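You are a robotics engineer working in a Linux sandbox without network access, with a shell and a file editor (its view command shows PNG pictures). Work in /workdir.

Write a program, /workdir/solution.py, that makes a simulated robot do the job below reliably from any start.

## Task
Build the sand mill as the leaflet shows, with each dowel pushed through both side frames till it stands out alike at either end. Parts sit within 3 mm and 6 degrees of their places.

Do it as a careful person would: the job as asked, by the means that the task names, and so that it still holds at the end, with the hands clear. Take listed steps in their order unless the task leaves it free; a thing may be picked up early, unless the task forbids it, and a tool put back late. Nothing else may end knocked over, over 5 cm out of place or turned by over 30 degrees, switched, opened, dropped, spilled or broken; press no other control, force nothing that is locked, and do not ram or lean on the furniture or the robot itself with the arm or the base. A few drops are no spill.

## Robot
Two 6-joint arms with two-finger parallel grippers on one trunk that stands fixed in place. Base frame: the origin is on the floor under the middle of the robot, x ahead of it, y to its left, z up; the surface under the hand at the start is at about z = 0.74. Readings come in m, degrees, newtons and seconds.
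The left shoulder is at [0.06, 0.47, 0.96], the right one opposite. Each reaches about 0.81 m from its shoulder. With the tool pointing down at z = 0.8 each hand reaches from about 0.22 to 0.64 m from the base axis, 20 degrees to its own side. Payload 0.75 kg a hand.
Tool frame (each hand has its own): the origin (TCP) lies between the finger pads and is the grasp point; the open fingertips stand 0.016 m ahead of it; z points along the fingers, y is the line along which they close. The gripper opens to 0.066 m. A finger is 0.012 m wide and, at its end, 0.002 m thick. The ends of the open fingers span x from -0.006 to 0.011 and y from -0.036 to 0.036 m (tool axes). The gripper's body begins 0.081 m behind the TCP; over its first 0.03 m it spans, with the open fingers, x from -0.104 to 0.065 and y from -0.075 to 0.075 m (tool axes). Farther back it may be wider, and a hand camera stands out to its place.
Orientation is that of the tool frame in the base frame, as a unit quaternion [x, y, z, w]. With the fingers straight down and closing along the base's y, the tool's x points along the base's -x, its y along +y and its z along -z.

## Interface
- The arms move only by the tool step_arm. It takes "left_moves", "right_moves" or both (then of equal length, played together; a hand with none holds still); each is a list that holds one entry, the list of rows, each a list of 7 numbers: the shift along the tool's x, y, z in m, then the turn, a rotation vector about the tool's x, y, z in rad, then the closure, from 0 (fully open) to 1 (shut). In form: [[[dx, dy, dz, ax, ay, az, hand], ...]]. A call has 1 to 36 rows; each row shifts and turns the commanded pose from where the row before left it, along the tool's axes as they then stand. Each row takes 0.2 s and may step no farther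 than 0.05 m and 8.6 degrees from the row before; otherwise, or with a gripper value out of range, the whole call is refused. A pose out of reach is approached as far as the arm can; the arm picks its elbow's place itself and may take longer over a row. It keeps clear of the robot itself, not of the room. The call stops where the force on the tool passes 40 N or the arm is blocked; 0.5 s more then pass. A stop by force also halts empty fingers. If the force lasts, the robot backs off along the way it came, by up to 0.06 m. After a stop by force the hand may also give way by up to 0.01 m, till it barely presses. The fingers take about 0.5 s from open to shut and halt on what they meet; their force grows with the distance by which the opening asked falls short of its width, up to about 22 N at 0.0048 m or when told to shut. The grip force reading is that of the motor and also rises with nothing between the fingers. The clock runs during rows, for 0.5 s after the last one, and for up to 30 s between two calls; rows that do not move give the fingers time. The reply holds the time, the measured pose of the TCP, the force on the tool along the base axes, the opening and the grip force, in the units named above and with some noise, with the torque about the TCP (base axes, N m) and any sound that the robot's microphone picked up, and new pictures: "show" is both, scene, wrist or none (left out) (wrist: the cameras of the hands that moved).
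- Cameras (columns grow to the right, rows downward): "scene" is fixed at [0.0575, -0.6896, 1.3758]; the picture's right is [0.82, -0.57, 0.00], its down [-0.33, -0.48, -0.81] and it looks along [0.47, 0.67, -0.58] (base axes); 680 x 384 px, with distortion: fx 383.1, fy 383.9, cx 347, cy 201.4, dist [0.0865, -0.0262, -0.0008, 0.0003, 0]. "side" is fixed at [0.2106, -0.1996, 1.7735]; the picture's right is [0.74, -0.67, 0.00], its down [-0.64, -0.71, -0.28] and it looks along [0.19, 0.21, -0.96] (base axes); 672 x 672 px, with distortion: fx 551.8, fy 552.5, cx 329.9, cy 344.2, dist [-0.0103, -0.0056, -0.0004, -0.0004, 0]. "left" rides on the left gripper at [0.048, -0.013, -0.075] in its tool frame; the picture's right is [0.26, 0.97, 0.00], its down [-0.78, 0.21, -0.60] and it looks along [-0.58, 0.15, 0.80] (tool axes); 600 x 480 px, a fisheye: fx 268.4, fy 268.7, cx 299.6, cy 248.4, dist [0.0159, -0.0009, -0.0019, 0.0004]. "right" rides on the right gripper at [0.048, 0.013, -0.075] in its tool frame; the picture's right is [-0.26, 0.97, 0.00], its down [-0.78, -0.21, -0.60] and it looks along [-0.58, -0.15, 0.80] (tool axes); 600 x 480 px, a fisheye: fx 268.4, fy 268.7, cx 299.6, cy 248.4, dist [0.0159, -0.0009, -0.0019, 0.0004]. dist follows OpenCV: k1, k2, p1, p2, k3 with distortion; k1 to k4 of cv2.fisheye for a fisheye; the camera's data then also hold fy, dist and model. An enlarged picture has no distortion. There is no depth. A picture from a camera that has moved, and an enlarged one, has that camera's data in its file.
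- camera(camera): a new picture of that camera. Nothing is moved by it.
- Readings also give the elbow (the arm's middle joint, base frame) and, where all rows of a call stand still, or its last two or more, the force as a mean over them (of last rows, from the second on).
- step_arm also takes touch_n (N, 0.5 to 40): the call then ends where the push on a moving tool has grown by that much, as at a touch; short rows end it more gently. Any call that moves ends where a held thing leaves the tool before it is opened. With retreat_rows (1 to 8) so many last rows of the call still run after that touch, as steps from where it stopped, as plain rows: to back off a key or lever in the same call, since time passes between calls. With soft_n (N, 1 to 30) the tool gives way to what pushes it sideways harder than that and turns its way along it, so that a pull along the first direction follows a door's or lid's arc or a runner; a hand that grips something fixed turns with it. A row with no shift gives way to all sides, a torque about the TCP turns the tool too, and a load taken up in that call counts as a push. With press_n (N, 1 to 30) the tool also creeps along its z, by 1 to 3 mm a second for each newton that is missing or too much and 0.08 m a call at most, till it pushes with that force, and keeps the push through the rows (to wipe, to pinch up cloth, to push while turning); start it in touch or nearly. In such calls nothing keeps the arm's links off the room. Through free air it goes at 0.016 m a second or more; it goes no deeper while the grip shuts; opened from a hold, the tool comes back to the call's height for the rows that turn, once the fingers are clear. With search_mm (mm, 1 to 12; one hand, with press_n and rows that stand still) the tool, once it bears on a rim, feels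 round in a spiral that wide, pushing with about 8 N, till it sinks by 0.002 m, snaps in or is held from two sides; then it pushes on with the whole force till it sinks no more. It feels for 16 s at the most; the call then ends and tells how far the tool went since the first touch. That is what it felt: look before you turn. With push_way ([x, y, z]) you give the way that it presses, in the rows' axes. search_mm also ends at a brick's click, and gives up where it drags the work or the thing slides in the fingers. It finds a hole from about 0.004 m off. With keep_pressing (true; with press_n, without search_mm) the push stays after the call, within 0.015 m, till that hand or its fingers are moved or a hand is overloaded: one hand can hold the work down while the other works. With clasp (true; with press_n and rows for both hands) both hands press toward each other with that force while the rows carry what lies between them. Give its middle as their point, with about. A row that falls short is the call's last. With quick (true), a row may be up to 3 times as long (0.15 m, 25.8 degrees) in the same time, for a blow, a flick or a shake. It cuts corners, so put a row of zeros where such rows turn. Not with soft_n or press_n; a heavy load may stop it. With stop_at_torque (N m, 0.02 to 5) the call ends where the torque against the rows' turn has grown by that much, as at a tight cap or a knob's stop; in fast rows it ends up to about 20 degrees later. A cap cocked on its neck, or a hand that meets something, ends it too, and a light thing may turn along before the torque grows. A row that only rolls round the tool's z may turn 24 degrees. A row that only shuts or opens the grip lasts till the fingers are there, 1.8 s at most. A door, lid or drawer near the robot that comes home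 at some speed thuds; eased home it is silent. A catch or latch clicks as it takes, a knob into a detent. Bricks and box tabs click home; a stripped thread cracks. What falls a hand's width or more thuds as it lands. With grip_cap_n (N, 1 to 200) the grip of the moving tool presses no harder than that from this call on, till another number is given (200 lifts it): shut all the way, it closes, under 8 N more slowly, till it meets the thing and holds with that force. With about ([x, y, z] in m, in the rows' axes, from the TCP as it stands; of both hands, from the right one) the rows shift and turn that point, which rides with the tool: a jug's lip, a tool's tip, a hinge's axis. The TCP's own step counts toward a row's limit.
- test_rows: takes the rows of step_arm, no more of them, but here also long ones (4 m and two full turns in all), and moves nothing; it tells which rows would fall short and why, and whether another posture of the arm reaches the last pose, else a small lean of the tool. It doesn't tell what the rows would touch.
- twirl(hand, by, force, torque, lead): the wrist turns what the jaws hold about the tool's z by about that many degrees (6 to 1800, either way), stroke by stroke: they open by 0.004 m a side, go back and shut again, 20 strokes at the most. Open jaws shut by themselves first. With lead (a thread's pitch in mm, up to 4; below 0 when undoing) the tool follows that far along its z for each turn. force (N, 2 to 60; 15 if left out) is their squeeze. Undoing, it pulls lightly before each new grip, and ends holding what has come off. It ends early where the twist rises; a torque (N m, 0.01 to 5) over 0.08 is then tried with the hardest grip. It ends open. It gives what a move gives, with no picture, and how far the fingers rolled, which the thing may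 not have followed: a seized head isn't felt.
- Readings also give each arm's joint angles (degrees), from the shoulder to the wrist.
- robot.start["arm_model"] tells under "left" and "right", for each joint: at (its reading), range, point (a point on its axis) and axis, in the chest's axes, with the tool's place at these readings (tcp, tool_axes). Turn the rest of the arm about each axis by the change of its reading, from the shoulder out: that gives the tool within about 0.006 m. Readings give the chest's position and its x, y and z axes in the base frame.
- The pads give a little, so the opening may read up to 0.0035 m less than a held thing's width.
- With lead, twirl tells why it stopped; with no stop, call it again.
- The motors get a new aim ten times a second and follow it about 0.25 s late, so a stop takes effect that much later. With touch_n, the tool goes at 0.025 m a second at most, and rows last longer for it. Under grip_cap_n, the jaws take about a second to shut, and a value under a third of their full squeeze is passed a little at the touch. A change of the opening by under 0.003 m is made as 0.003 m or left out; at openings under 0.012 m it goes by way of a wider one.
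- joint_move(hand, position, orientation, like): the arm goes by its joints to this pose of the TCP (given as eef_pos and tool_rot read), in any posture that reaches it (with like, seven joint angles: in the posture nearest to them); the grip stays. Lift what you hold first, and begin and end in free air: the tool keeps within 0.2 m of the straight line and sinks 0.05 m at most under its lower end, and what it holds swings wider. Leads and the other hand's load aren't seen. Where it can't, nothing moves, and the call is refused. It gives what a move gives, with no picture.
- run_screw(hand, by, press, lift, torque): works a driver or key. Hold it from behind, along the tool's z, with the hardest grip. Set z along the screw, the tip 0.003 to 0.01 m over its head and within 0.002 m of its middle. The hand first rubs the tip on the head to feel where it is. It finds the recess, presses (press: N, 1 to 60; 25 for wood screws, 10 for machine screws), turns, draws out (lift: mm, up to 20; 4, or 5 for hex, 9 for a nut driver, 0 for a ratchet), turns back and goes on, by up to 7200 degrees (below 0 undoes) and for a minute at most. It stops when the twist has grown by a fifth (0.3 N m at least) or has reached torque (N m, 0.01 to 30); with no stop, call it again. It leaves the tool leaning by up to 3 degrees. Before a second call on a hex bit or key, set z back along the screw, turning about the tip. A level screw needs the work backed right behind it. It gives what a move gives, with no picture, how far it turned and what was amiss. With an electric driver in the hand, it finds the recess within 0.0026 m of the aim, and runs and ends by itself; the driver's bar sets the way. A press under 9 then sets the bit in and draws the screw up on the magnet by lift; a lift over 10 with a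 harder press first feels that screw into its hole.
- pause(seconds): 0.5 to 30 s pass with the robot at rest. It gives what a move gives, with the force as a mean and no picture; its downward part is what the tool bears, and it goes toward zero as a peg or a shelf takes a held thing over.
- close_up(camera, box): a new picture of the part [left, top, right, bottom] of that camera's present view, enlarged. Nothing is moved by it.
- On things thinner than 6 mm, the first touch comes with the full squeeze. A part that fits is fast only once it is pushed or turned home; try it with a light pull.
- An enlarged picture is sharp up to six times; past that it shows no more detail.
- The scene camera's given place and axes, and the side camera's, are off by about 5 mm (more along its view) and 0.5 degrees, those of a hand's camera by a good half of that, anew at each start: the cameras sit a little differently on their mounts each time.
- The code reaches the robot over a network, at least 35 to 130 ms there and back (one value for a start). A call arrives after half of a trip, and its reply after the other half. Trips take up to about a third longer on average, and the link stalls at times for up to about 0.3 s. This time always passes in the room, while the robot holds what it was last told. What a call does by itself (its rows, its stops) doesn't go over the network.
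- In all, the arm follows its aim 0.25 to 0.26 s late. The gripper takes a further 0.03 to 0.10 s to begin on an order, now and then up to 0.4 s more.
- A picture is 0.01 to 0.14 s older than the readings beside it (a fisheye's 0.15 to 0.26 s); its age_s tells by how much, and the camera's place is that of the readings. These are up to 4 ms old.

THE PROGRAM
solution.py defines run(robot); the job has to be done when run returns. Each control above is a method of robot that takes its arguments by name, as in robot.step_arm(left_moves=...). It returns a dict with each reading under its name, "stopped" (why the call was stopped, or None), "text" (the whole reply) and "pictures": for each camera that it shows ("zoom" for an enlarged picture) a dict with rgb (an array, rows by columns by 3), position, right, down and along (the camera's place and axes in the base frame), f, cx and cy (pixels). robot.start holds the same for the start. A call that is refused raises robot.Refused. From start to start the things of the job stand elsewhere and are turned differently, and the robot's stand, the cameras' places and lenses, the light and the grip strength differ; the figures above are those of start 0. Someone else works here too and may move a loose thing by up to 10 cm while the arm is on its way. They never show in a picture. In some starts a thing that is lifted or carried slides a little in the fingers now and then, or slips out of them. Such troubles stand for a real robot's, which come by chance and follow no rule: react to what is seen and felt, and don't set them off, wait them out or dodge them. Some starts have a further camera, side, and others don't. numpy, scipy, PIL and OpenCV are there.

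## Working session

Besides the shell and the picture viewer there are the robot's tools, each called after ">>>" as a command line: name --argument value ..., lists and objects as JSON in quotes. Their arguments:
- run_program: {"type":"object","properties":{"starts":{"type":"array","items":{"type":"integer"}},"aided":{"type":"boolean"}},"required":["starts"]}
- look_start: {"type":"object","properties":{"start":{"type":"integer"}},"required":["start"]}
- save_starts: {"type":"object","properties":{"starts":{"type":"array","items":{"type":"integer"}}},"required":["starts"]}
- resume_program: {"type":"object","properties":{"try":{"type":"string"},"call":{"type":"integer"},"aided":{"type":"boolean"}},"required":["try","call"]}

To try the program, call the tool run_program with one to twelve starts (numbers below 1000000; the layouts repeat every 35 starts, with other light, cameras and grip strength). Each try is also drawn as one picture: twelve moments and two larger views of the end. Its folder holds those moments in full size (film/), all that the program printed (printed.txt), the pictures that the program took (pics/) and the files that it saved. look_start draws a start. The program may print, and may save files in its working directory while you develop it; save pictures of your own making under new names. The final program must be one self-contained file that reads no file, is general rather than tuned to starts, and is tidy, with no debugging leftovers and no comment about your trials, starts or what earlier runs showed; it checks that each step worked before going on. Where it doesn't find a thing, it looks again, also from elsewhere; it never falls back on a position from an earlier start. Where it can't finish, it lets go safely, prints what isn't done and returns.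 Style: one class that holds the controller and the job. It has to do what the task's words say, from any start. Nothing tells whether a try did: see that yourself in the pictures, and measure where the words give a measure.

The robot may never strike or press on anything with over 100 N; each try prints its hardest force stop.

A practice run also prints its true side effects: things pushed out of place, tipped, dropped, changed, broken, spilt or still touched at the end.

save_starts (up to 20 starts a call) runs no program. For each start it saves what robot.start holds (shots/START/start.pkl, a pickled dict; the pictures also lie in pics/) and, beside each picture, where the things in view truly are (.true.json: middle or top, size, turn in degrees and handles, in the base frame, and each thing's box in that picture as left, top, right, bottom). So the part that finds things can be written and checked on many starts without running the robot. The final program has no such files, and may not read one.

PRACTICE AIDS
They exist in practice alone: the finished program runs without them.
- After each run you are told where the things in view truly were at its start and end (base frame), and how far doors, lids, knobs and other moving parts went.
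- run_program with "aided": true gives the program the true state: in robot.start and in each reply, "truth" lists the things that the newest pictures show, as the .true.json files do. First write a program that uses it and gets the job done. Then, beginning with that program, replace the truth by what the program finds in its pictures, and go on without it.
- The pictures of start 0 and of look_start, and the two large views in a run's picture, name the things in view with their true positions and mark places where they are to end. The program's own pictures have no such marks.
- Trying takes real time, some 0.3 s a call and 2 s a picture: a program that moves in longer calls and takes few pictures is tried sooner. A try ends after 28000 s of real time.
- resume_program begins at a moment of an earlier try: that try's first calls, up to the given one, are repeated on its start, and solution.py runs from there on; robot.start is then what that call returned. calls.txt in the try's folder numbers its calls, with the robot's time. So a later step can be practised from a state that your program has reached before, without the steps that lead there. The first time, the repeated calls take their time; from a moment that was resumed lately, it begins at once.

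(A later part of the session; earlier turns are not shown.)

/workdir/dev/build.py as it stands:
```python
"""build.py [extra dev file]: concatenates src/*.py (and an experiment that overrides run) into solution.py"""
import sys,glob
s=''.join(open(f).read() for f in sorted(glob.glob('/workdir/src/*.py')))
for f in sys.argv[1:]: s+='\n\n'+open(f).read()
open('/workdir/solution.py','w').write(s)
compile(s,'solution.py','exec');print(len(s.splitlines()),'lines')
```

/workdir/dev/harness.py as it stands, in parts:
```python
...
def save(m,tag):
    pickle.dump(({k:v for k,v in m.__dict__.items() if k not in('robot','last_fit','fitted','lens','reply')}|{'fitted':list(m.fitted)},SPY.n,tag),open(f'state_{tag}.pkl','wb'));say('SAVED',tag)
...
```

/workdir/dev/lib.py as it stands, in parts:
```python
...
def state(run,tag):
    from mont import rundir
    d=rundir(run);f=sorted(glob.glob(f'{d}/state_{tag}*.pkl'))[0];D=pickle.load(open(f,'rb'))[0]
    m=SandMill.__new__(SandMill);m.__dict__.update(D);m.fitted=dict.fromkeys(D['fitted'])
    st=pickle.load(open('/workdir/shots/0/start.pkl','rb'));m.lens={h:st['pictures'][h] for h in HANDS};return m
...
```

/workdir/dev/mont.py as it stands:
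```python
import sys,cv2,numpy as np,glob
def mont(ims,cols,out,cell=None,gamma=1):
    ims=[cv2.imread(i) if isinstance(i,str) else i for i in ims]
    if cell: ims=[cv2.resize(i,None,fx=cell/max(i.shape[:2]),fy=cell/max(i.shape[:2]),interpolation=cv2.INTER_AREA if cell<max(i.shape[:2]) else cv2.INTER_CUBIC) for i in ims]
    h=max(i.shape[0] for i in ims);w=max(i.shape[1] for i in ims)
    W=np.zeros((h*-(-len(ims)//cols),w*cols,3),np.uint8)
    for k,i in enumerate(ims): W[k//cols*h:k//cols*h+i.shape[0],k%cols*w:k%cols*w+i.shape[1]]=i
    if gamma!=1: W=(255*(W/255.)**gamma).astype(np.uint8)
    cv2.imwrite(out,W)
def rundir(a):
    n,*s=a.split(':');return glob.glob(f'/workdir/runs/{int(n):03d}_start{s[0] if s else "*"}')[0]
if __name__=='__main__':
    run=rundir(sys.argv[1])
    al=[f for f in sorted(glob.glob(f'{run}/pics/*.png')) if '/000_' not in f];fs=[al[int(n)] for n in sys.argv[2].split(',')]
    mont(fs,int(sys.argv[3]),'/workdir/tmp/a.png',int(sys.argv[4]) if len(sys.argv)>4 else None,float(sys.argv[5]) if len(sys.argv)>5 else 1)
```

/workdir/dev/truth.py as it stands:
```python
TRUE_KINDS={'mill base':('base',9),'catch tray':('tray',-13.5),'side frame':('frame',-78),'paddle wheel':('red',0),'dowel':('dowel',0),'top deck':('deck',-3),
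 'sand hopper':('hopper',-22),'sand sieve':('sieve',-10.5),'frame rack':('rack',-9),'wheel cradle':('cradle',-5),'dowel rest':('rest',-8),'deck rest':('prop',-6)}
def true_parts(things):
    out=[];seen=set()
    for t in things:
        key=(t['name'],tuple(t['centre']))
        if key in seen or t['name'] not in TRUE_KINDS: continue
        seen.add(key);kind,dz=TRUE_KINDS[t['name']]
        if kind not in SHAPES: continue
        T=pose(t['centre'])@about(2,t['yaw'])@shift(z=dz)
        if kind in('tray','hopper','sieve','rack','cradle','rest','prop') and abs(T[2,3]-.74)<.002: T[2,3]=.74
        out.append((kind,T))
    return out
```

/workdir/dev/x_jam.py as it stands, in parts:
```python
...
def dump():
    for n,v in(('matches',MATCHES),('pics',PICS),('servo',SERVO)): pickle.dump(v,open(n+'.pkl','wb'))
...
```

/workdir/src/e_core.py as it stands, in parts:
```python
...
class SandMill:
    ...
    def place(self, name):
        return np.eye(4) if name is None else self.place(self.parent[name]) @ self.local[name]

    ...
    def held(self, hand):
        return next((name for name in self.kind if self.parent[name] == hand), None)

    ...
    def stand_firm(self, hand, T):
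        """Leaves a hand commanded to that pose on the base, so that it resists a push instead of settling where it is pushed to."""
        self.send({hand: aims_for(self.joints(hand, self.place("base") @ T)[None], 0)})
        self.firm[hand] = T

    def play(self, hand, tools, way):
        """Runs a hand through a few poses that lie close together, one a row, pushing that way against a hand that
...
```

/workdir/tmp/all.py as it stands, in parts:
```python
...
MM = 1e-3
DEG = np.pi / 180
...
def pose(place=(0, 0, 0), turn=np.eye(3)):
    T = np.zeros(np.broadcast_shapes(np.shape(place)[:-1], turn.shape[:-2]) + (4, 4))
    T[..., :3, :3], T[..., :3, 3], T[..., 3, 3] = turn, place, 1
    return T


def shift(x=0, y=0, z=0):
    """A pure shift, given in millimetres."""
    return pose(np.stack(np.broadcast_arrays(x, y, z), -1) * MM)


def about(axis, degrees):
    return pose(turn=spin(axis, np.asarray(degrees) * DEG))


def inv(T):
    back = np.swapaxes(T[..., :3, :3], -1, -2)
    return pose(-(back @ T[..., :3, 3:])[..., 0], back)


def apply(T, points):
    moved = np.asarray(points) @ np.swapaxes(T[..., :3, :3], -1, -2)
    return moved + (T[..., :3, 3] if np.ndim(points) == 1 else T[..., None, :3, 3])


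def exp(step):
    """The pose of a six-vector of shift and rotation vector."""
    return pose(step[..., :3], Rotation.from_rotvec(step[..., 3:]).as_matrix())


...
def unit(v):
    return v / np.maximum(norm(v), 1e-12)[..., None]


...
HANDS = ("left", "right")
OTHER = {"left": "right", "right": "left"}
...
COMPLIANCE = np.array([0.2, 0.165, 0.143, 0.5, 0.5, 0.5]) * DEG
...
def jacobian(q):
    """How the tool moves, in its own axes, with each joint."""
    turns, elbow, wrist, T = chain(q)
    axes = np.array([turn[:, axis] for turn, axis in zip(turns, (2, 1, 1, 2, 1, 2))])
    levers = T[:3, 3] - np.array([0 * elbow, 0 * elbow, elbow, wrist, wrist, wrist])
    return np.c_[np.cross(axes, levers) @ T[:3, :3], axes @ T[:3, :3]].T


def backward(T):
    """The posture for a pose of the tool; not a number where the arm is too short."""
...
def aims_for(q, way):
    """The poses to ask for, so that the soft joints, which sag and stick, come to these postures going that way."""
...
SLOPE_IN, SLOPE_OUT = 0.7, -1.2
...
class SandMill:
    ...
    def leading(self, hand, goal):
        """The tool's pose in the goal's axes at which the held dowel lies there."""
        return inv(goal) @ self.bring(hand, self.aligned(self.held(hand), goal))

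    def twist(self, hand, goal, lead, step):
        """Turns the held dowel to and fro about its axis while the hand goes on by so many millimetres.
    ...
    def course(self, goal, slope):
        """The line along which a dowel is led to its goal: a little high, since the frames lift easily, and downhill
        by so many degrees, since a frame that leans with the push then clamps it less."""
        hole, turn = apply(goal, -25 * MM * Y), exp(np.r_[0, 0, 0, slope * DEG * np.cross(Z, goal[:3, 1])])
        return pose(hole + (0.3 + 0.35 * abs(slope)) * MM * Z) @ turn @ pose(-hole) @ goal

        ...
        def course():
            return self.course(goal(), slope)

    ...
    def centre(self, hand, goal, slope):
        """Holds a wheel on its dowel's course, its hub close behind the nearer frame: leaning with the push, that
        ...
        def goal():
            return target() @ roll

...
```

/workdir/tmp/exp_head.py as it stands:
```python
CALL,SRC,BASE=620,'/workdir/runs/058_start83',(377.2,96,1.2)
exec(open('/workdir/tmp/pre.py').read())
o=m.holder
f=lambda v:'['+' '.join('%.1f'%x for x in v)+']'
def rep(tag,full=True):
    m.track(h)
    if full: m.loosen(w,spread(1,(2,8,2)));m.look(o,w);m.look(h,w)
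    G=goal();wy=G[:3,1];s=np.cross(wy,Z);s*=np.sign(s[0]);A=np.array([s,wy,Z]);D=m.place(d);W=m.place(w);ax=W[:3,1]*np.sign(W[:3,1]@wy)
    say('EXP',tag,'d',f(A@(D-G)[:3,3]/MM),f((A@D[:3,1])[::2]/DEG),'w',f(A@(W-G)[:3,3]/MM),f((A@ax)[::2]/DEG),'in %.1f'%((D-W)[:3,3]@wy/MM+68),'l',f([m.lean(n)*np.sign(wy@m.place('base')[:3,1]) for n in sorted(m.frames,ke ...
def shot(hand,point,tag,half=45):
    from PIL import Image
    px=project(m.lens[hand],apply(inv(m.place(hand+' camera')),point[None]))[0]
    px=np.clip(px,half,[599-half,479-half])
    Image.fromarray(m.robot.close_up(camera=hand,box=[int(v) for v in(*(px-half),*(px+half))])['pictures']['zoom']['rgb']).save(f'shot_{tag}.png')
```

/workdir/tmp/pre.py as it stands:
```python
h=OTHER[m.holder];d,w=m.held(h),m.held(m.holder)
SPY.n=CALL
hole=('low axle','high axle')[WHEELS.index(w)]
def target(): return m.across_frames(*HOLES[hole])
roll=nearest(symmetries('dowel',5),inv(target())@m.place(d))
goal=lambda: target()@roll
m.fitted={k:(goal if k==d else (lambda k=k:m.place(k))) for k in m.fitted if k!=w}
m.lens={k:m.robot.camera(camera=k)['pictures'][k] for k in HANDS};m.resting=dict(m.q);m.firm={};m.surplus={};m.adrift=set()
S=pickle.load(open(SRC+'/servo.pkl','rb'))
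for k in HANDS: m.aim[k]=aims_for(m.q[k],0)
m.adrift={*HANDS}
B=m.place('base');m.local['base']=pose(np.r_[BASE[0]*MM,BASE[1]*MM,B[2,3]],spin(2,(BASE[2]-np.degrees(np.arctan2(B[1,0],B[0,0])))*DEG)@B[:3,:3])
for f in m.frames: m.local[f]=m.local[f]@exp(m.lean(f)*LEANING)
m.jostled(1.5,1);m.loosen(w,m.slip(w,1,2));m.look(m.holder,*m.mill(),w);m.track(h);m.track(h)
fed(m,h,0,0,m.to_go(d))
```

```bash
cd /workdir && grep -E "EXP|centred|FAILED" runs/062_start83/log.txt | cut -c1-200; tail -3 runs/062_start83/printed.txt; python3 -c "
from PIL import Image
import numpy as np
W=Image.new('RGB',(1800,900))
for r,t in enumerate('ho'):
    for k in range(4):
        W.paste(Image.open(f'runs/062_start83/shot_{t}{k}.png').resize((450,450)),(450*k,450*r))
W.save('tmp/a.png')"
```

```text
[632 921s]    centred 0.75 [-0.   0.1  0. ] [0.5  0.55 0.07]
[637 921s] EXP start d [-0.6 -72.8 0.3] [0.6 -1.5] w [0.6 -0.7 0.8] [0.0 -0.9] in -4.1 l [0.1 0.0] b [377.4 95.1 1.1] g [-0.3 -50.4 0.7] s
[641 926s] EXP firm 0 d [-0.6 -70.2 1.2] [-0.0 -2.2] w [0.7 -0.2 1.2] [0.1 -0.8] in -2.0 l [-0.3 -0.2] b [377.2 95.1 1.1] g [-0.3 -50.4 0.7] s [1.2 0.0 0.7] [0.4 0.0 0.0]
[644 929s] EXP firm 1 d [-0.6 -67.9 1.6] [0.2 -1.9] w [0.8 -0.3 1.4] [0.0 -0.7] in 0.5 l [-0.4 -0.3] b [377.1 95.2 1.1] g [-0.4 -50.6 1.0] s [1.0 0.0 0.6] [0.8 0.0 -0.0]
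[647 933s] EXP firm 2 d [-0.6 -65.9 1.4] [0.5 -1.8] w [0.2 -0.5 1.5] [0.1 -0.7] in 2.6 l [-0.4 -0.2] b [377.3 95.0 1.1] g [-0.3 -50.5 0.8] s [0.8 0.0 0.6] [0.6 0.0 -0.3]
[652 935s] EXP at 15 d [-0.2 -65.9 1.3] [-0.1 -1.5] w [0.2 -0.6 1.9] [0.1 -0.7] in 2.7 l [-0.0 0.1] b [377.7 95.0 1.2] g [-0.6 -50.7 1.0] s [0.8 0.0 0.6] [0.6 0.0 -0.3]
[659 938s] EXP at 0 d [0.4 -65.8 1.0] [-0.5 -1.1] w [0.8 -0.4 1.6] [-0.2 -0.9] in 2.6 l [0.2 0.0] b [377.4 95.1 1.2] g [-0.7 -50.6 1.0] s [0.8 0.0 0.6] [0.6 0.0 -0.3]
[666 941s] EXP at -15 d [0.5 -65.8 1.0] [-0.6 -0.8] w [0.6 -0.5 1.7] [-0.1 -0.8] in 2.7 l [0.1 0.0] b [377.5 95.0 1.1] g [-0.9 -50.7 1.3] s [0.8 0.0 0.6] [0.6 0.0 -0.3]
[673 944s] EXP at 0 d [-0.3 -65.8 1.2] [0.1 -1.3] w [0.4 -0.4 1.6] [0.1 -0.8] in 2.6 l [-0.1 -0.1] b [377.5 94.9 1.2] g [-0.7 -50.6 1.1] s [0.8 0.0 0.6] [0.6 0.0 -0.3]
```

View /workdir/tmp/a.png

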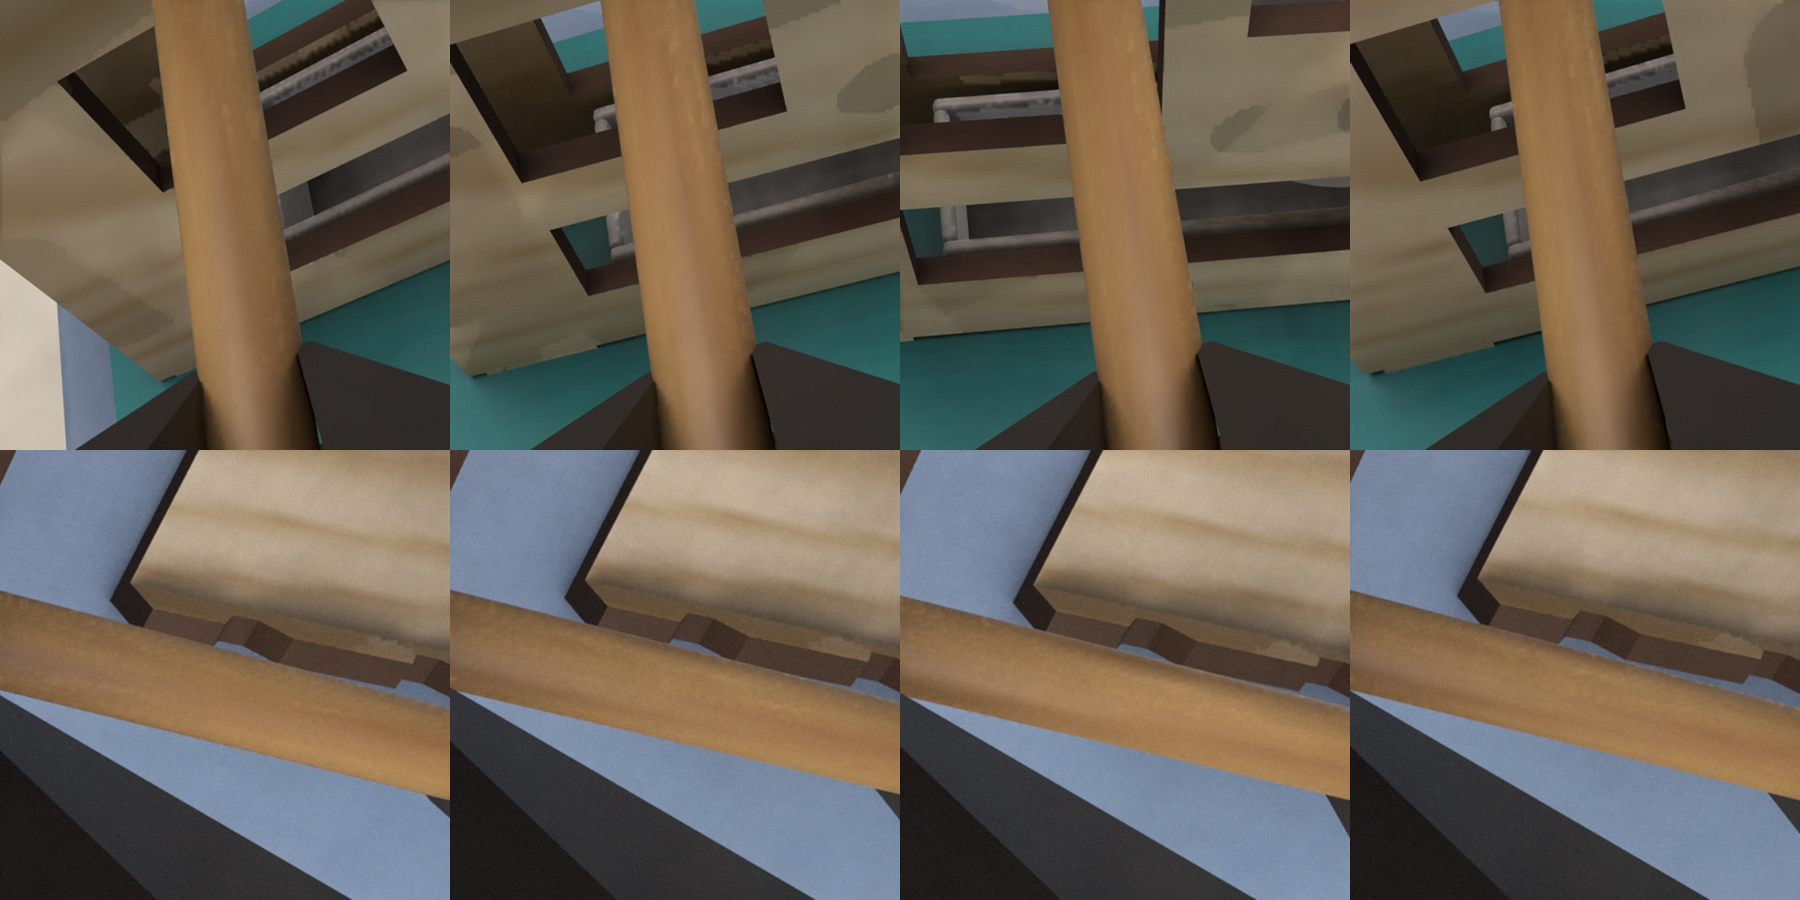

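```bash
cd /workdir && cat > tmp/exp.py <<'EOF'
exec(open('/workdir/tmp/exp_head.py').read())
def part(a0,a1,y0,y1,lead,n=4):
    G=m.course(goal(),SLOPE_IN);along=(inv(G)@m.place(h)@inv(lead))[1,3]/MM
    keep={k:v.copy() for k,v in m.surplus.items()}
    m.play(h,G@shift(y=along+np.linspace(y0,y1,n))@about(1,np.linspace(a0,a1,n+1)[1:])@lead,G[:3,1]);m.surplus=keep
def inside(): return (m.place(d)-m.place(w))[:3,3]@goal()[:3,1]/MM+68
post=m.centre(o,goal,SLOPE_IN);m.stand_firm(o,post);lead=m.leading(h,goal());rep('start')
lags=0;sign=1
for k in range(40):
    before=inside()
    m.twist(h,m.course(goal(),SLOPE_IN),lead,3.5*sign);rep(f'firm {k}',False)
    lags=lags+1 if (inside()-before)*sign<1.0 else 0
    if lags>=2 and inside()>7: break
    if inside()>32: sign=-1
    if inside()<12: sign=1
a=0
for k,b in enumerate((12,0,-12,0)):
    part(a,b,3*sign,3*sign,lead,4);a=b;rep(f'at {b}')
    shot(h,apply(m.place(d),np.array([0,-0.025,0])),f'h{k}',45);shot(o,apply(m.place(d),np.array([0,-0.015,0])),f'o{k}',40)
EOF
python3 dev/build.py dev/x_jam.py
```

```text
2861 lines
```

>>> resume_program --try "058_start83" --call 620 --aided true

```text
start 83: the program ran to its end; ended at 989 s after 91 calls; force stops 0; side effects: sand mill red wheel is still touched; sand mill dowel is still touched; picture: runs/063_start83/film.png
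truly, at the start (base frame, m): mill base middle [0.55, 0.104, 0.749], turned -64.0 degrees; catch tray middle [0.356, 0.36, 0.753], turned -54.0 degrees; side frame middle [0.541, 0.398, 0.836], turned -90.0 degrees; side frame middle [0.487, 0.398, 0.836], turned -90.0 degrees; paddle wheel middle [0.349, -0.323, 0.768], turned 47.0 degrees; paddle wheel middle [0.476, -0.216, 0.772], turned -90.0 degrees; dowel middle [0.358, -0.048, 0.755], turned -87.0 degrees; dowel middle [0.361, -0.092, 0.755], turned -87.0 degrees; dowel middle [0.364, -0.136, 0.755], turned -87.0 degrees; dowel middle [0.366, -0.18, 0.755], turned -87.0 degrees; top deck middle [0.658, -0.143, 0.755], turned -118.0 degrees; sand hopper middle [0.304, 0.482, 0.762], turned 166.0 degrees; sand sieve middle [0.66, 0.311, 0.75], turned 2.0 degrees; dowel rest middle [0.362, -0.114, 0.748], turned -87.0 degrees; frame rack middle [0.514, 0.398, 0.749], turned -90.0 degrees; wheel cradle middle [0.476, -0.167, 0.745], turned -90.0 degrees
truly, at the end (base frame, m): mill base middle [0.38, 0.093, 0.749], turned 1.0 degrees; catch tray middle [0.38, 0.093, 0.759], turned -179.0 degrees; side frame middle [0.377, 0.062, 0.839], turned 1.0 degrees; side frame middle [0.379, 0.119, 0.836], turned 1.0 degrees; paddle wheel middle [0.402, 0.094, 0.813], turned 4.0 degrees; paddle wheel middle [0.35, 0.088, 0.853], turned -178.0 degrees; dowel middle [0.402, 0.094, 0.814], turned 178.0 degrees; dowel middle [0.35, 0.047, 0.855], turned -180.0 degrees; dowel middle [0.364, -0.137, 0.755], turned -87.0 degrees; dowel middle [0.366, -0.181, 0.755], turned -87.0 degrees; top deck middle [0.658, -0.143, 0.755], turned -118.0 degrees; sand hopper middle [0.304, 0.482, 0.762], turned 166.0 degrees; sand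 sieve middle [0.66, 0.311, 0.75], turned 2.0 degrees; dowel rest middle [0.362, -0.114, 0.748], turned -87.0 degrees; wheel cradle middle [0.476, -0.167, 0.745], turned -90.0 degrees; deck rest middle [0.658, -0.143, 0.746], turned -118.0 degrees
```

```bash
cd /workdir && grep -E "EXP|centred|FAILED" runs/063_start83/log.txt | cut -c1-200; tail -3 runs/063_start83/printed.txt; cat > tmp/shots.py <<'EOF'
from PIL import Image, ImageOps
import numpy as np,sys
W=Image.new('RGB',(1800,900))
for r,t in enumerate('ho'):
    for k in range(4):
        a=np.array(Image.open(f'runs/{sys.argv[1]}/shot_{t}{k}.png').resize((450,450))).astype(float)
        import cv2
        g=a.sum(2)/3;hp=cv2.GaussianBlur(g,(0,0),1.5)-cv2.GaussianBlur(g,(0,0),14)
        W.paste(Image.fromarray(np.clip(a+5*hp[...,None],0,255).astype('uint8')),(450*k,450*r))
W.save('tmp/a.png')
EOF
python3 tmp/shots.py 063_start83
```

```text
[632 921s]    centred 0.75 [ 0.2 -0.1 -0.2] [ 0.09  0.51 -0.23]
[637 921s] EXP start d [-0.5 -72.6 0.3] [0.6 -1.0] w [0.5 -0.7 0.2] [0.2 -0.9] in -3.9 l [0.1 0.0] b [377.3 95.2 1.1] g [-0.5 -50.5 1.0] s
[641 926s] EXP firm 0 d [-0.4 -69.1 1.4] [0.1 -1.6] w [0.6 -0.1 0.7] [0.2 -0.8] in -1.0 l [-0.5 -0.3] b [377.3 95.2 1.2] g [-0.3 -50.4 0.7] s [1.2 0.0 0.8] [0.4 0.0 0.1]
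[644 929s] EXP firm 1 d [-0.6 -66.1 1.4] [0.4 -1.7] w [0.5 -0.4 1.1] [0.2 -0.9] in 2.3 l [-0.3 -0.1] b [377.3 95.0 1.1] g [-0.2 -50.4 0.7] s [0.9 0.0 0.8] [0.5 0.0 0.1]
[647 933s] EXP firm 2 d [-0.5 -63.6 1.3] [0.4 -1.7] w [-0.2 -0.9 1.0] [0.4 -0.8] in 5.2 l [-0.2 -0.0] b [377.5 95.2 1.2] g [-0.4 -50.5 0.8] s [0.7 0.0 0.7] [0.4 0.0 0.1]
[650 936s] EXP firm 3 d [-0.3 -59.6 1.0] [0.1 -1.3] w [-0.2 -0.4 1.0] [0.4 -0.8] in 8.7 l [-0.3 -0.3] b [377.5 95.2 1.2] g [-0.5 -50.5 0.8] s [0.6 0.0 0.8] [0.3 0.0 0.1]
[653 940s] EXP firm 4 d [-0.1 -57.0 1.1] [-0.1 -1.7] w [0.1 -0.6 1.1] [0.3 -0.8] in 11.7 l [0.1 0.1] b [377.6 95.1 1.2] g [-0.6 -50.4 0.9] s [0.5 0.0 0.8] [0.5 0.0 0.1]
[656 944s] EXP firm 5 d [-0.2 -54.2 1.1] [-0.1 -1.7] w [0.1 -0.6 1.1] [0.3 -0.9] in 14.4 l [-0.2 -0.1] b [377.5 95.1 1.2] g [-0.7 -50.6 0.9] s [0.8 0.0 0.6] [0.4 0.0 0.1]
[659 947s] EXP firm 6 d [-0.2 -50.7 0.8] [0.0 -1.3] w [-0.0 -0.3 1.1] [0.3 -0.9] in 17.6 l [-0.6 -0.3] b [377.7 95.4 1.2] g [-0.7 -50.6 1.0] s [0.7 0.0 0.6] [0.3 0.0 0.1]
[662 951s] EXP firm 7 d [0.1 -48.1 0.8] [0.2 -1.4] w [0.4 -0.8 1.2] [0.3 -1.0] in 20.8 l [0.0 0.3] b [377.9 95.3 1.2] g [-0.8 -50.8 1.1] s [0.8 0.0 0.6] [0.6 0.0 0.1]
[665 954s] EXP firm 8 d [-0.2 -45.1 0.6] [-0.1 -0.9] w [-0.1 -0.5 1.2] [0.4 -0.9] in 23.4 l [-0.3 -0.2] b [377.8 95.6 1.3] g [-1.0 -50.8 1.3] s [0.8 0.0 0.6] [0.5 0.1 0.1]
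[668 958s] EXP firm 9 d [-0.1 -42.2 0.5] [-0.1 -0.6] w [0.1 -0.7 1.2] [0.4 -1.1] in 26.5 l [-0.1 0.0] b [377.8 95.5 1.3] g [-1.0 -50.8 1.2] s [0.8 0.0 1.0] [0.5 0.1 0.1]
[671 962s] EXP firm 10 d [-0.1 -39.4 0.5] [-0.3 -0.8] w [0.2 -0.7 1.3] [0.4 -1.1] in 29.4 l [-0.1 0.1] b [377.9 95.5 1.3] g [-1.0 -50.9 1.3] s [1.2 0.0 1.2] [0.7 0.1 0.0]
[674 965s] EXP firm 11 d [-0.0 -36.0 0.5] [-0.0 -1.1] w [0.2 -0.6 1.3] [0.5 -1.1] in 32.6 l [-0.4 -0.0] b [377.6 95.5 1.4] g [-1.1 -51.1 1.6] s [1.0 0.0 1.2] [0.5 0.1 -0.1]
[677 969s] EXP firm 12 d [-0.1 -38.2 0.7] [-0.3 -1.7] w [-0.0 2.1 1.4] [0.4 -1.2] in 27.7 l [-3.1 -0.7] b [377.4 95.3 1.4] g [-1.2 -51.1 1.7] s [0.4 0.0 1.0] [0.9 0.1 -0.4]
[680 973s] EXP firm 13 d [-1.8 -41.7 1.1] [-0.4 -1.6] w [-2.2 -1.0 1.6] [0.7 -1.2] in 27.3 l [-2.9 -0.3] b [376.8 95.3 1.2] g [-0.7 -51.1 1.5] s [2.7 0.0 0.4] [4.5 0.1 -0.6]
[683 977s] EXP firm 14 d [-1.6 -42.6 1.1] [-0.1 -2.2] w [-1.7 -1.3 1.7] [1.0 -1.3] in 26.7 l [-2.9 -0.3] b [376.7 95.2 1.2] g [-0.4 -51.2 1.5] s [4.8 0.0 -0.2] [6.9 -0.3 -0.9]
[688 979s] EXP at 12 d [-2.4 -42.0 1.5] [0.6 -0.0] w [-2.9 -0.7 1.0] [-0.1 -1.0] in 26.7 l [-4.2 -0.6] b [376.6 95.2 1.0] g [-0.7 -51.1 1.6] s [4.8 0.0 -0.2] [6.9 -0.3 -0.9]
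[695 982s] EXP at 0 d [-2.7 -42.1 1.4] [0.6 -1.0] w [-3.1 -0.6 0.7] [0.1 -1.1] in 26.5 l [-4.2 -0.6] b [376.7 94.9 0.9] g [-0.6 -50.9 1.2] s [4.8 0.0 -0.2] [6.9 -0.3 -0.9]
[702 985s] EXP at -12 d [-2.6 -42.7 1.0] [0.6 -1.9] w [-3.1 -0.9 0.6] [0.1 -1.3] in 26.3 l [-4.4 -0.9] b [376.6 95.2 0.7] g [-0.4 -50.9 0.8] s [4.8 0.0 -0.2] [6.9 -0.3 -0.9]
[709 988s] EXP at 0 d [-2.7 -42.7 1.8] [0.5 -1.7] w [-3.0 -1.4 0.5] [-0.2 -1.3] in 26.7 l [-4.4 -0.8] b [375.6 95.3 0.6] g [-0.4 -50.9 0.9] s [4.8 0.0 -0.2] [6.9 -0.3 -0.9]
```

View /workdir/tmp/a.png

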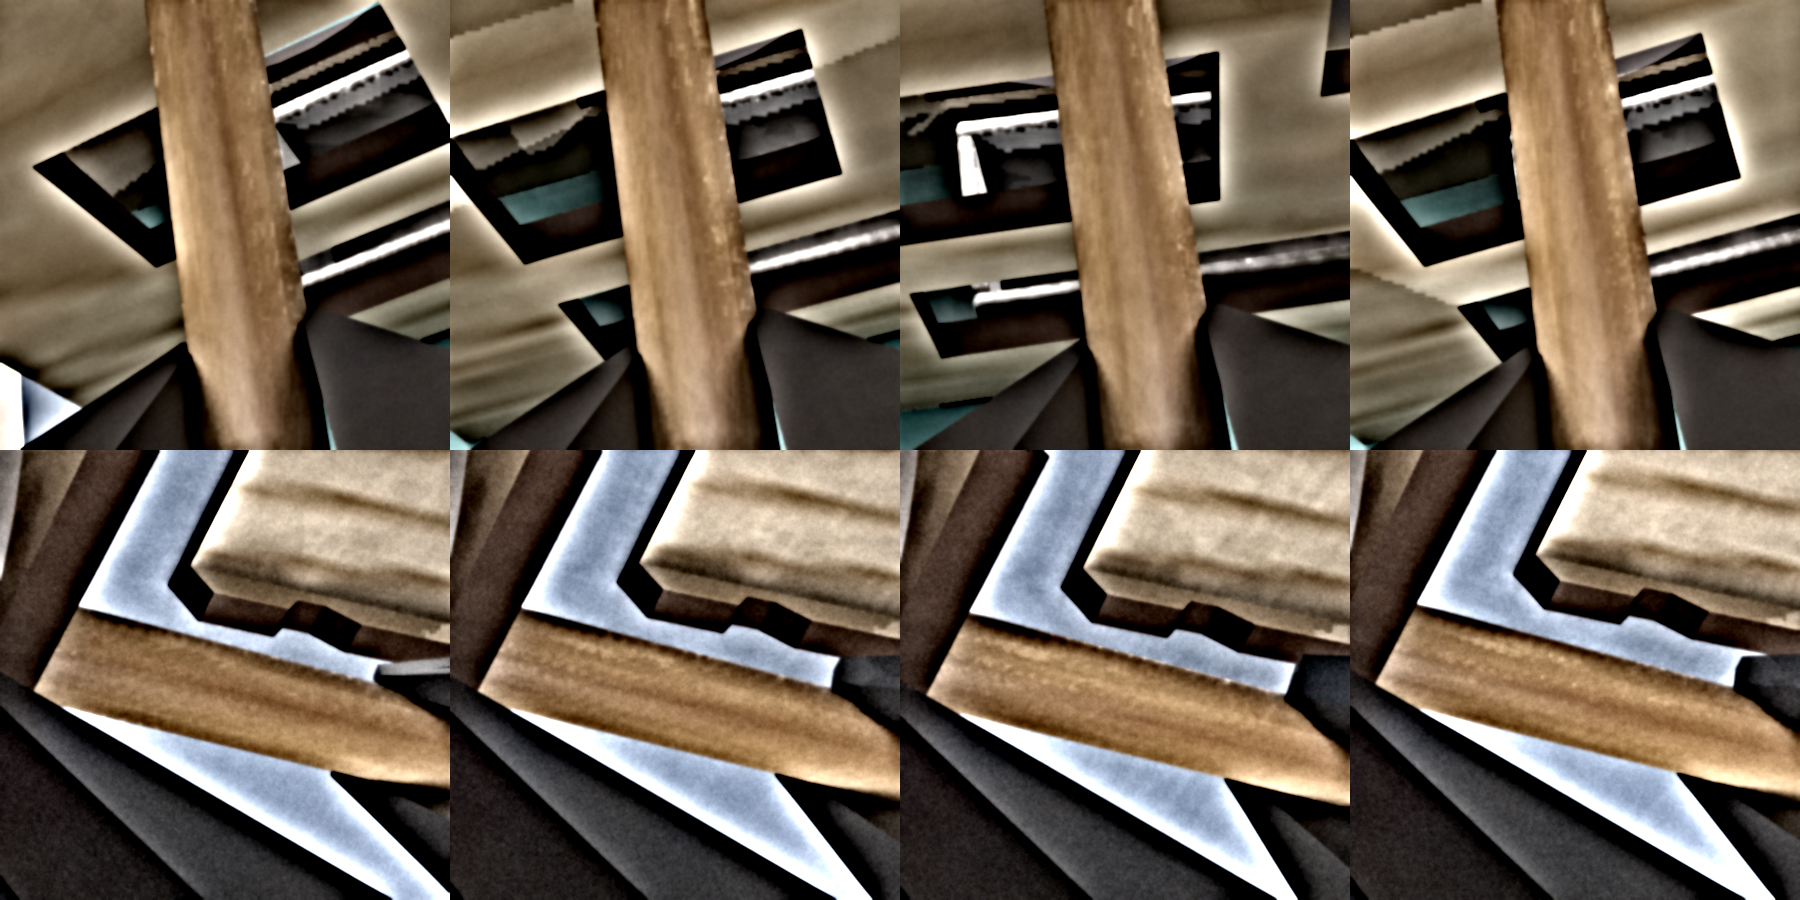

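```bash
cd /workdir && cat dev/lib.py | head -60; sed -n 1,66p src/d_arm.py
```

```text
import sys,glob,pickle,time
sys.path.insert(0,'/workdir/dev');sys.path.insert(0,'/workdir')
open('/workdir/tmp/all.py','w').write(''.join(open(_f).read() for _f in sorted(glob.glob('/workdir/src/*.py'))))
exec(compile(open('/workdir/tmp/all.py').read(),'/workdir/tmp/all.py','exec'))
np.set_printoptions(precision=4,suppress=True,linewidth=200)
from mont import mont
def cam_T(p): return pose(p['position'],Rotation.from_matrix(np.array([p['right'],p['down'],p['along']]).T).as_matrix())
def mmdeg(T): return np.round(log(T)/np.r_[[MM]*3,[DEG]*3],2)
def draw(pic,items,scale=2,crop=True):
    im=cv2.resize(pic['rgb'][:,:,::-1],None,fx=scale,fy=scale,interpolation=cv2.INTER_CUBIC);al=[]
    for sh,T,hide in items:
        m=marks(pic,sh,T,hide,10000)
        if m is None: continue
        for u,n in zip(m['pixel'],m['normal']):
            c=(u+.5)*scale-.5;t=np.array([-n[1],n[0]])*2
            cv2.line(im,tuple(((c-t)*16).astype(int)),tuple(((c+t)*16).astype(int)),(255,0,255) if scale>2 else (0,255,0),1 if scale>2 else 2,cv2.LINE_AA,4);al.append(c)
    if crop and al:
        a=np.maximum(np.min(al,0)-30,0).astype(int);b=(np.max(al,0)+30).astype(int);im=im[a[1]:b[1],a[0]:b[0]]
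    return im
exec(open('/workdir/dev/truth.py').read())
from tools_layout import things as layout_things
class FakeRobot:
    def __init__(s,start): s.start=start
def set_q(m,q,opening):
    for h in HANDS:
        block=m.block[h];keep=np.exp(-np.abs(q[h]-m.q[h]).sum()/0.8)
        m.cover[block]*=keep;m.cover[:,block]*=keep
        m.loosen(h,(1-keep**2)*spread(.35,.1)+spread(.05,.015));m.local[h]=exp(keep*log(m.local[h]))
        m.local[h+' arm']=forward(q[h]+m.offsets[h]);m.q[h]=q[h];m.opening[h]=opening[h]
def fake(s):
    m=SandMill(FakeRobot(pickle.load(open(f'/workdir/shots/{s}/start.pkl','rb'))));n={}
    for kind,T in true_parts(layout_things(s)):
        n[kind]=n.get(kind,0)+1
        m.add(kind+(f' {n[kind]}' if kind in('frame','dowel','red') else ''),None,T,spread(.5,.5),kind)
    return m
def state(run,tag):
    from mont import rundir
    d=rundir(run);f=sorted(glob.glob(f'{d}/state_{tag}*.pkl'))[0];D=pickle.load(open(f,'rb'))[0]
    m=SandMill.__new__(SandMill);m.__dict__.update(D);m.fitted=dict.fromkeys(D['fitted'])
    st=pickle.load(open('/workdir/shots/0/start.pkl','rb'));m.lens={h:st['pictures'][h] for h in HANDS};return m
if 'say' not in dir():
    def say(*a): print(*a)


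# ---------------------------------------------------------------- the arms

HANDS = ("left", "right")
OTHER = {"left": "right", "right": "left"}
SIDE = {"left": 1, "right": -1}
JOINT_SIGNS = {"left": np.array([-1, 1, 1, -1, 1, -1]), "right": np.ones(6)}
# The range that is used: inside the stops, and clear of a straight elbow and a straight wrist.
JOINT_LOW = np.array([-100, -99, 22, -170, 15, -170]) * DEG
JOINT_HIGH = np.array([100, 66, 170, 170, 121, 170]) * DEG
UPPER_ARM, FOREARM, HAND = np.array([0.05955, 0, 0.3]), 0.3, 0.1997
FULL_OPENING = 66
PARKED = {hand: np.array([15 * SIDE[hand], -45, 115, 0, 75, 0]) * DEG for hand in HANDS}
COMPLIANCE = np.array([0.2, 0.165, 0.143, 0.5, 0.5, 0.5]) * DEG


def chain(q):
    """Each joint's axes, the elbow, the wrist and the tool's pose, all seen from the shoulder."""
    turns = [spin(2, q[..., 0])]
    for joint, axis in enumerate((1, 1, 2, 1, 2), 1):
        turns.append(turns[-1] @ spin(axis, q[..., joint]))
    elbow = turns[1] @ UPPER_ARM
    wrist = elbow + FOREARM * turns[2][..., 2]
    return turns, elbow, wrist, pose(wrist + HAND * turns[5][..., 2], turns[5])


def forward(q):
    return chain(q)[3]


def jacobian(q):
    """How the tool moves, in its own axes, with each joint."""
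    turns, elbow, wrist, T = chain(q)
    axes = np.array([turn[:, axis] for turn, axis in zip(turns, (2, 1, 1, 2, 1, 2))])
    levers = T[:3, 3] - np.array([0 * elbow, 0 * elbow, elbow, wrist, wrist, wrist])
    return np.c_[np.cross(axes, levers) @ T[:3, :3], axes @ T[:3, :3]].T


def backward(T):
    """The posture for a pose of the tool; not a number where the arm is too short."""
    wrist = T[..., :3, 3] - HAND * T[..., :3, 2]
    upper, kink = norm(UPPER_ARM), np.arctan2(UPPER_ARM[0], UPPER_ARM[2])
    cosine = (norm(wrist) ** 2 - upper ** 2 - FOREARM ** 2) / (2 * upper * FOREARM)
    bend = np.arccos(np.where(np.abs(cosine) < 1, cosine, np.nan))
    waist = np.arctan2(wrist[..., 1], wrist[..., 0])
    shoulder = (np.arctan2(norm(wrist[..., :2]), wrist[..., 2]) - kink
                - np.arctan2(FOREARM * np.sin(bend), upper + FOREARM * np.cos(bend)))
    M = spin(1, -shoulder - bend - kink) @ spin(2, -waist) @ T[..., :3, :3]
    return np.stack([waist, shoulder, bend + kink, np.arctan2(M[..., 1, 2], M[..., 0, 2]),
                     np.arccos(np.clip(M[..., 2, 2], -1, 1)), np.arctan2(M[..., 2, 1], -M[..., 2, 0])], -1)


def wrist_reach(q):
    """How far the wrist is ahead of the waist's axis; right over it, the waist's angle would be undefined."""
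    return UPPER_ARM[0] * np.cos(q[..., 1]) + UPPER_ARM[2] * np.sin(q[..., 1]) + FOREARM * np.sin(q[..., 1] + q[..., 2])


def strain(q):
    """A cost that grows toward the ends of the joints' range; infinite beyond them."""
    room = np.minimum(q - JOINT_LOW, JOINT_HIGH - q) / (np.array([20, 12, 25, 25, 20, 25]) * DEG)
    room[..., 0] = np.minimum(room[..., 0], (wrist_reach(q) - 0.07) / 0.04)
    room = np.nan_to_num(room, nan=-1)
    return np.where(room.min(-1) < 0, np.inf, (np.maximum(1 - room, 0) ** 2).sum(-1))
```

```bash
cd /workdir && cat > tmp/s20.py <<'EOF'
exec(open('/workdir/dev/lib.py').read())
np.set_printoptions(precision=2)
m=state('058:83','758_axle')
o=m.holder;h=OTHER[o];d,w=m.held(h),m.held(o)
print(h,o,m.q[h]/DEG,m.q[o]/DEG)
G=m.place(d);way=G[:3,1];s=np.cross(way,Z);A=np.array([unit(s),way,np.cross(unit(s),way)])
P=m.place(w)[:3,3]-way*0.012
print('way',way,'P',P,'dowel',G[:3,3])
def J(hand):
    T=m.place(hand);j=jacobian(m.q[hand]);v=T[:3,:3]@j[:3];om=T[:3,:3]@j[3:]
    v=v+np.cross(om.T,P-T[:3,3]).T
    return np.r_[A@v/MM,A@om]   # mm, rad
C={k:J(k)@np.diag(COMPLIANCE*MM)@J(k).T for k in HANDS}  # wrench N, Nmm
for k in HANDS:
    print(k,'per N along: mm',C[k][:3,1],'deg',C[k][3:,1]/DEG);print(C[k][:3,:3])
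    print(' rot deg per Nm',np.diag(C[k])[3:]/DEG*1000)
Ct=C[h]+C[o]
W=np.linalg.solve(Ct,np.r_[0,1,0,0,0,0]);print('weld, 1mm lead: F',W[:3],'M',W[3:],'e',W[3:]/W[1])
# twist free
idx=[0,1,2,3,5];W=np.linalg.solve(Ct[np.ix_(idx,idx)],np.r_[0,1,0,0,0]);print('twist free',W,W/W[1])
for name,v in(('x',[1,0,0,0,0]),('z',[0,0,1,0,0]),('pitch1deg',[0,0,0,DEG,0]),('yaw1deg',[0,0,0,0,DEG])):
    print(name,np.linalg.solve(Ct[np.ix_(idx,idx)],v))
EOF
export OMP_NUM_THREADS=1 OPENBLAS_NUM_THREADS=1; python3 tmp/s20.py
```

```text
right left [41.14 33.88 96.71 78.89 39.61 69.61] [-51.06  28.11  83.81  -0.17  64.01 122.86]
way [-0.08  1.    0.02] P [0.37 0.08 0.85] dowel [0.37 0.04 0.85]
left per N along: mm [ 0.2   0.92 -0.4 ] deg [0.16 0.04 0.03]
[[ 1.11  0.2   0.25]
 [ 0.2   0.92 -0.4 ]
 [ 0.25 -0.4   0.95]]
 rot deg per Nm [0.7  0.54 0.77]
right per N along: mm [-0.54  0.63  0.48] deg [ 0.06 -0.    0.06]
[[ 1.89 -0.54  0.33]
 [-0.54  0.63  0.48]
 [ 0.33  0.48  1.7 ]]
 rot deg per Nm [0.37 0.76 0.88]
weld, 1mm lead: F [0.   1.73 0.07] M [-385.96   33.39 -141.49] e [-223.55   19.34  -81.95]
twist free [  -0.03    1.71    0.05 -374.16 -143.75] [  -0.02    1.      0.03 -219.    -84.14]
x [ 0.41 -0.03 -0.09 29.19 53.59]
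z [ -0.09   0.05   0.4  -29.87 -13.51]
pitch1deg [   0.51   -6.53   -0.52 2417.77  695.85]
yaw1deg [  0.94  -2.51  -0.24 695.85 935.45]
```

```bash
cd /workdir && cat >> tmp/exp_head.py <<'EOF'
def inside(): return (m.place(d)-m.place(w))[:3,3]@goal()[:3,1]/MM+68
def tilt(post,pitch,yaw):
    wy=goal()[:3,1];s=np.cross(wy,Z);P=m.place(w)[:3,3]-wy*(20-max(inside(),0)/2)*MM
    return inv(m.place('base'))@pose(P)@exp(np.r_[0,0,0,(pitch*s+yaw*Z)*DEG])@pose(-P)@m.place('base')@post
def torques():
    out=[]
    for k in(h,o):
        T=m.place(k);r=m.reply;W=np.r_[np.array(r[k+'_ft_force'])@T[:3,:3],np.array(r[k+'_ft_torque'])@T[:3,:3]]
        out.append((k,jacobian(m.q[k]).T@W,m.q[k].copy(),backward(m.aim[k]),backward(aims_for(m.q[k],0))))
    TQ.append(out);pickle.dump(TQ,open('tq.pkl','wb'))
TQ=[]
EOF
cat > tmp/exp.py <<'EOF'
exec(open('/workdir/tmp/exp_head.py').read())
post=m.centre(o,goal,SLOPE_IN);m.stand_firm(o,post);lead=m.leading(h,goal());rep('start')
def cycles(n,pitch,yaw,step=4):
    lags=0
    for k in range(n):
        m.firm[o]=tilt(post,pitch,yaw);m.surplus={h:np.array([.5,0,.5]),o:np.zeros(3)};before=inside()
        m.twist(h,m.course(goal(),SLOPE_IN),lead,step);torques();rep(f'p{pitch:+.1f} y{yaw:+.1f}')
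        lags=lags+1 if (inside()-before)*np.sign(step)<1.2 else 0
        if lags>=3 or inside()>36 and step>0 or inside()<12 and step<0: break
cycles(3,0,0)
cycles(5,2,0)
cycles(4,-1.5,0)
cycles(3,2,0)
cycles(4,-1.5,0)
EOF
python3 dev/build.py dev/x_jam.py
```

```text
2861 lines
```

>>> resume_program --try "058_start83" --call 620

```text
start 83: the program ran to its end; ended at 978 s after 92 calls; force stops 0; side effects: sand mill red wheel is still touched; sand mill dowel is still touched; picture: runs/064_start83/film.png
truly, at the start (base frame, m): mill base middle [0.55, 0.104, 0.749], turned -64.0 degrees; catch tray middle [0.356, 0.36, 0.753], turned -54.0 degrees; side frame middle [0.541, 0.398, 0.836], turned -90.0 degrees; side frame middle [0.487, 0.398, 0.836], turned -90.0 degrees; paddle wheel middle [0.349, -0.323, 0.768], turned 47.0 degrees; paddle wheel middle [0.476, -0.216, 0.772], turned -90.0 degrees; dowel middle [0.358, -0.048, 0.755], turned -87.0 degrees; dowel middle [0.361, -0.092, 0.755], turned -87.0 degrees; dowel middle [0.364, -0.136, 0.755], turned -87.0 degrees; dowel middle [0.366, -0.18, 0.755], turned -87.0 degrees; top deck middle [0.658, -0.143, 0.755], turned -118.0 degrees; sand hopper middle [0.304, 0.482, 0.762], turned 166.0 degrees; sand sieve middle [0.66, 0.311, 0.75], turned 2.0 degrees; dowel rest middle [0.362, -0.114, 0.748], turned -87.0 degrees; frame rack middle [0.514, 0.398, 0.749], turned -90.0 degrees; wheel cradle middle [0.476, -0.167, 0.745], turned -90.0 degrees
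truly, at the end (base frame, m): mill base middle [0.383, 0.092, 0.749], turned 2.0 degrees; catch tray middle [0.384, 0.092, 0.759], turned -177.0 degrees; side frame middle [0.385, 0.069, 0.836], turned 2.0 degrees; side frame middle [0.382, 0.118, 0.836], turned 2.0 degrees; paddle wheel middle [0.408, 0.095, 0.811], turned 3.0 degrees; paddle wheel middle [0.36, 0.093, 0.85], turned -176.0 degrees; dowel middle [0.408, 0.094, 0.812], turned -178.0 degrees; dowel middle [0.361, 0.027, 0.852], turned -177.0 degrees; dowel middle [0.364, -0.137, 0.755], turned -87.0 degrees; dowel middle [0.366, -0.181, 0.755], turned -87.0 degrees; top deck middle [0.658, -0.143, 0.755], turned -118.0 degrees; sand hopper middle [0.304, 0.482, 0.762], turned 166.0 degrees; sand sieve middle [0.66, 0.311, 0.75], turned 2.0 degrees; dowel rest middle [0.362, -0.114, 0.748], turned -87.0 degrees; wheel cradle middle [0.476, -0.167, 0.745], turned -90.0 degrees; deck rest middle [0.658, -0.143, 0.746], turned -118.0 degrees
```

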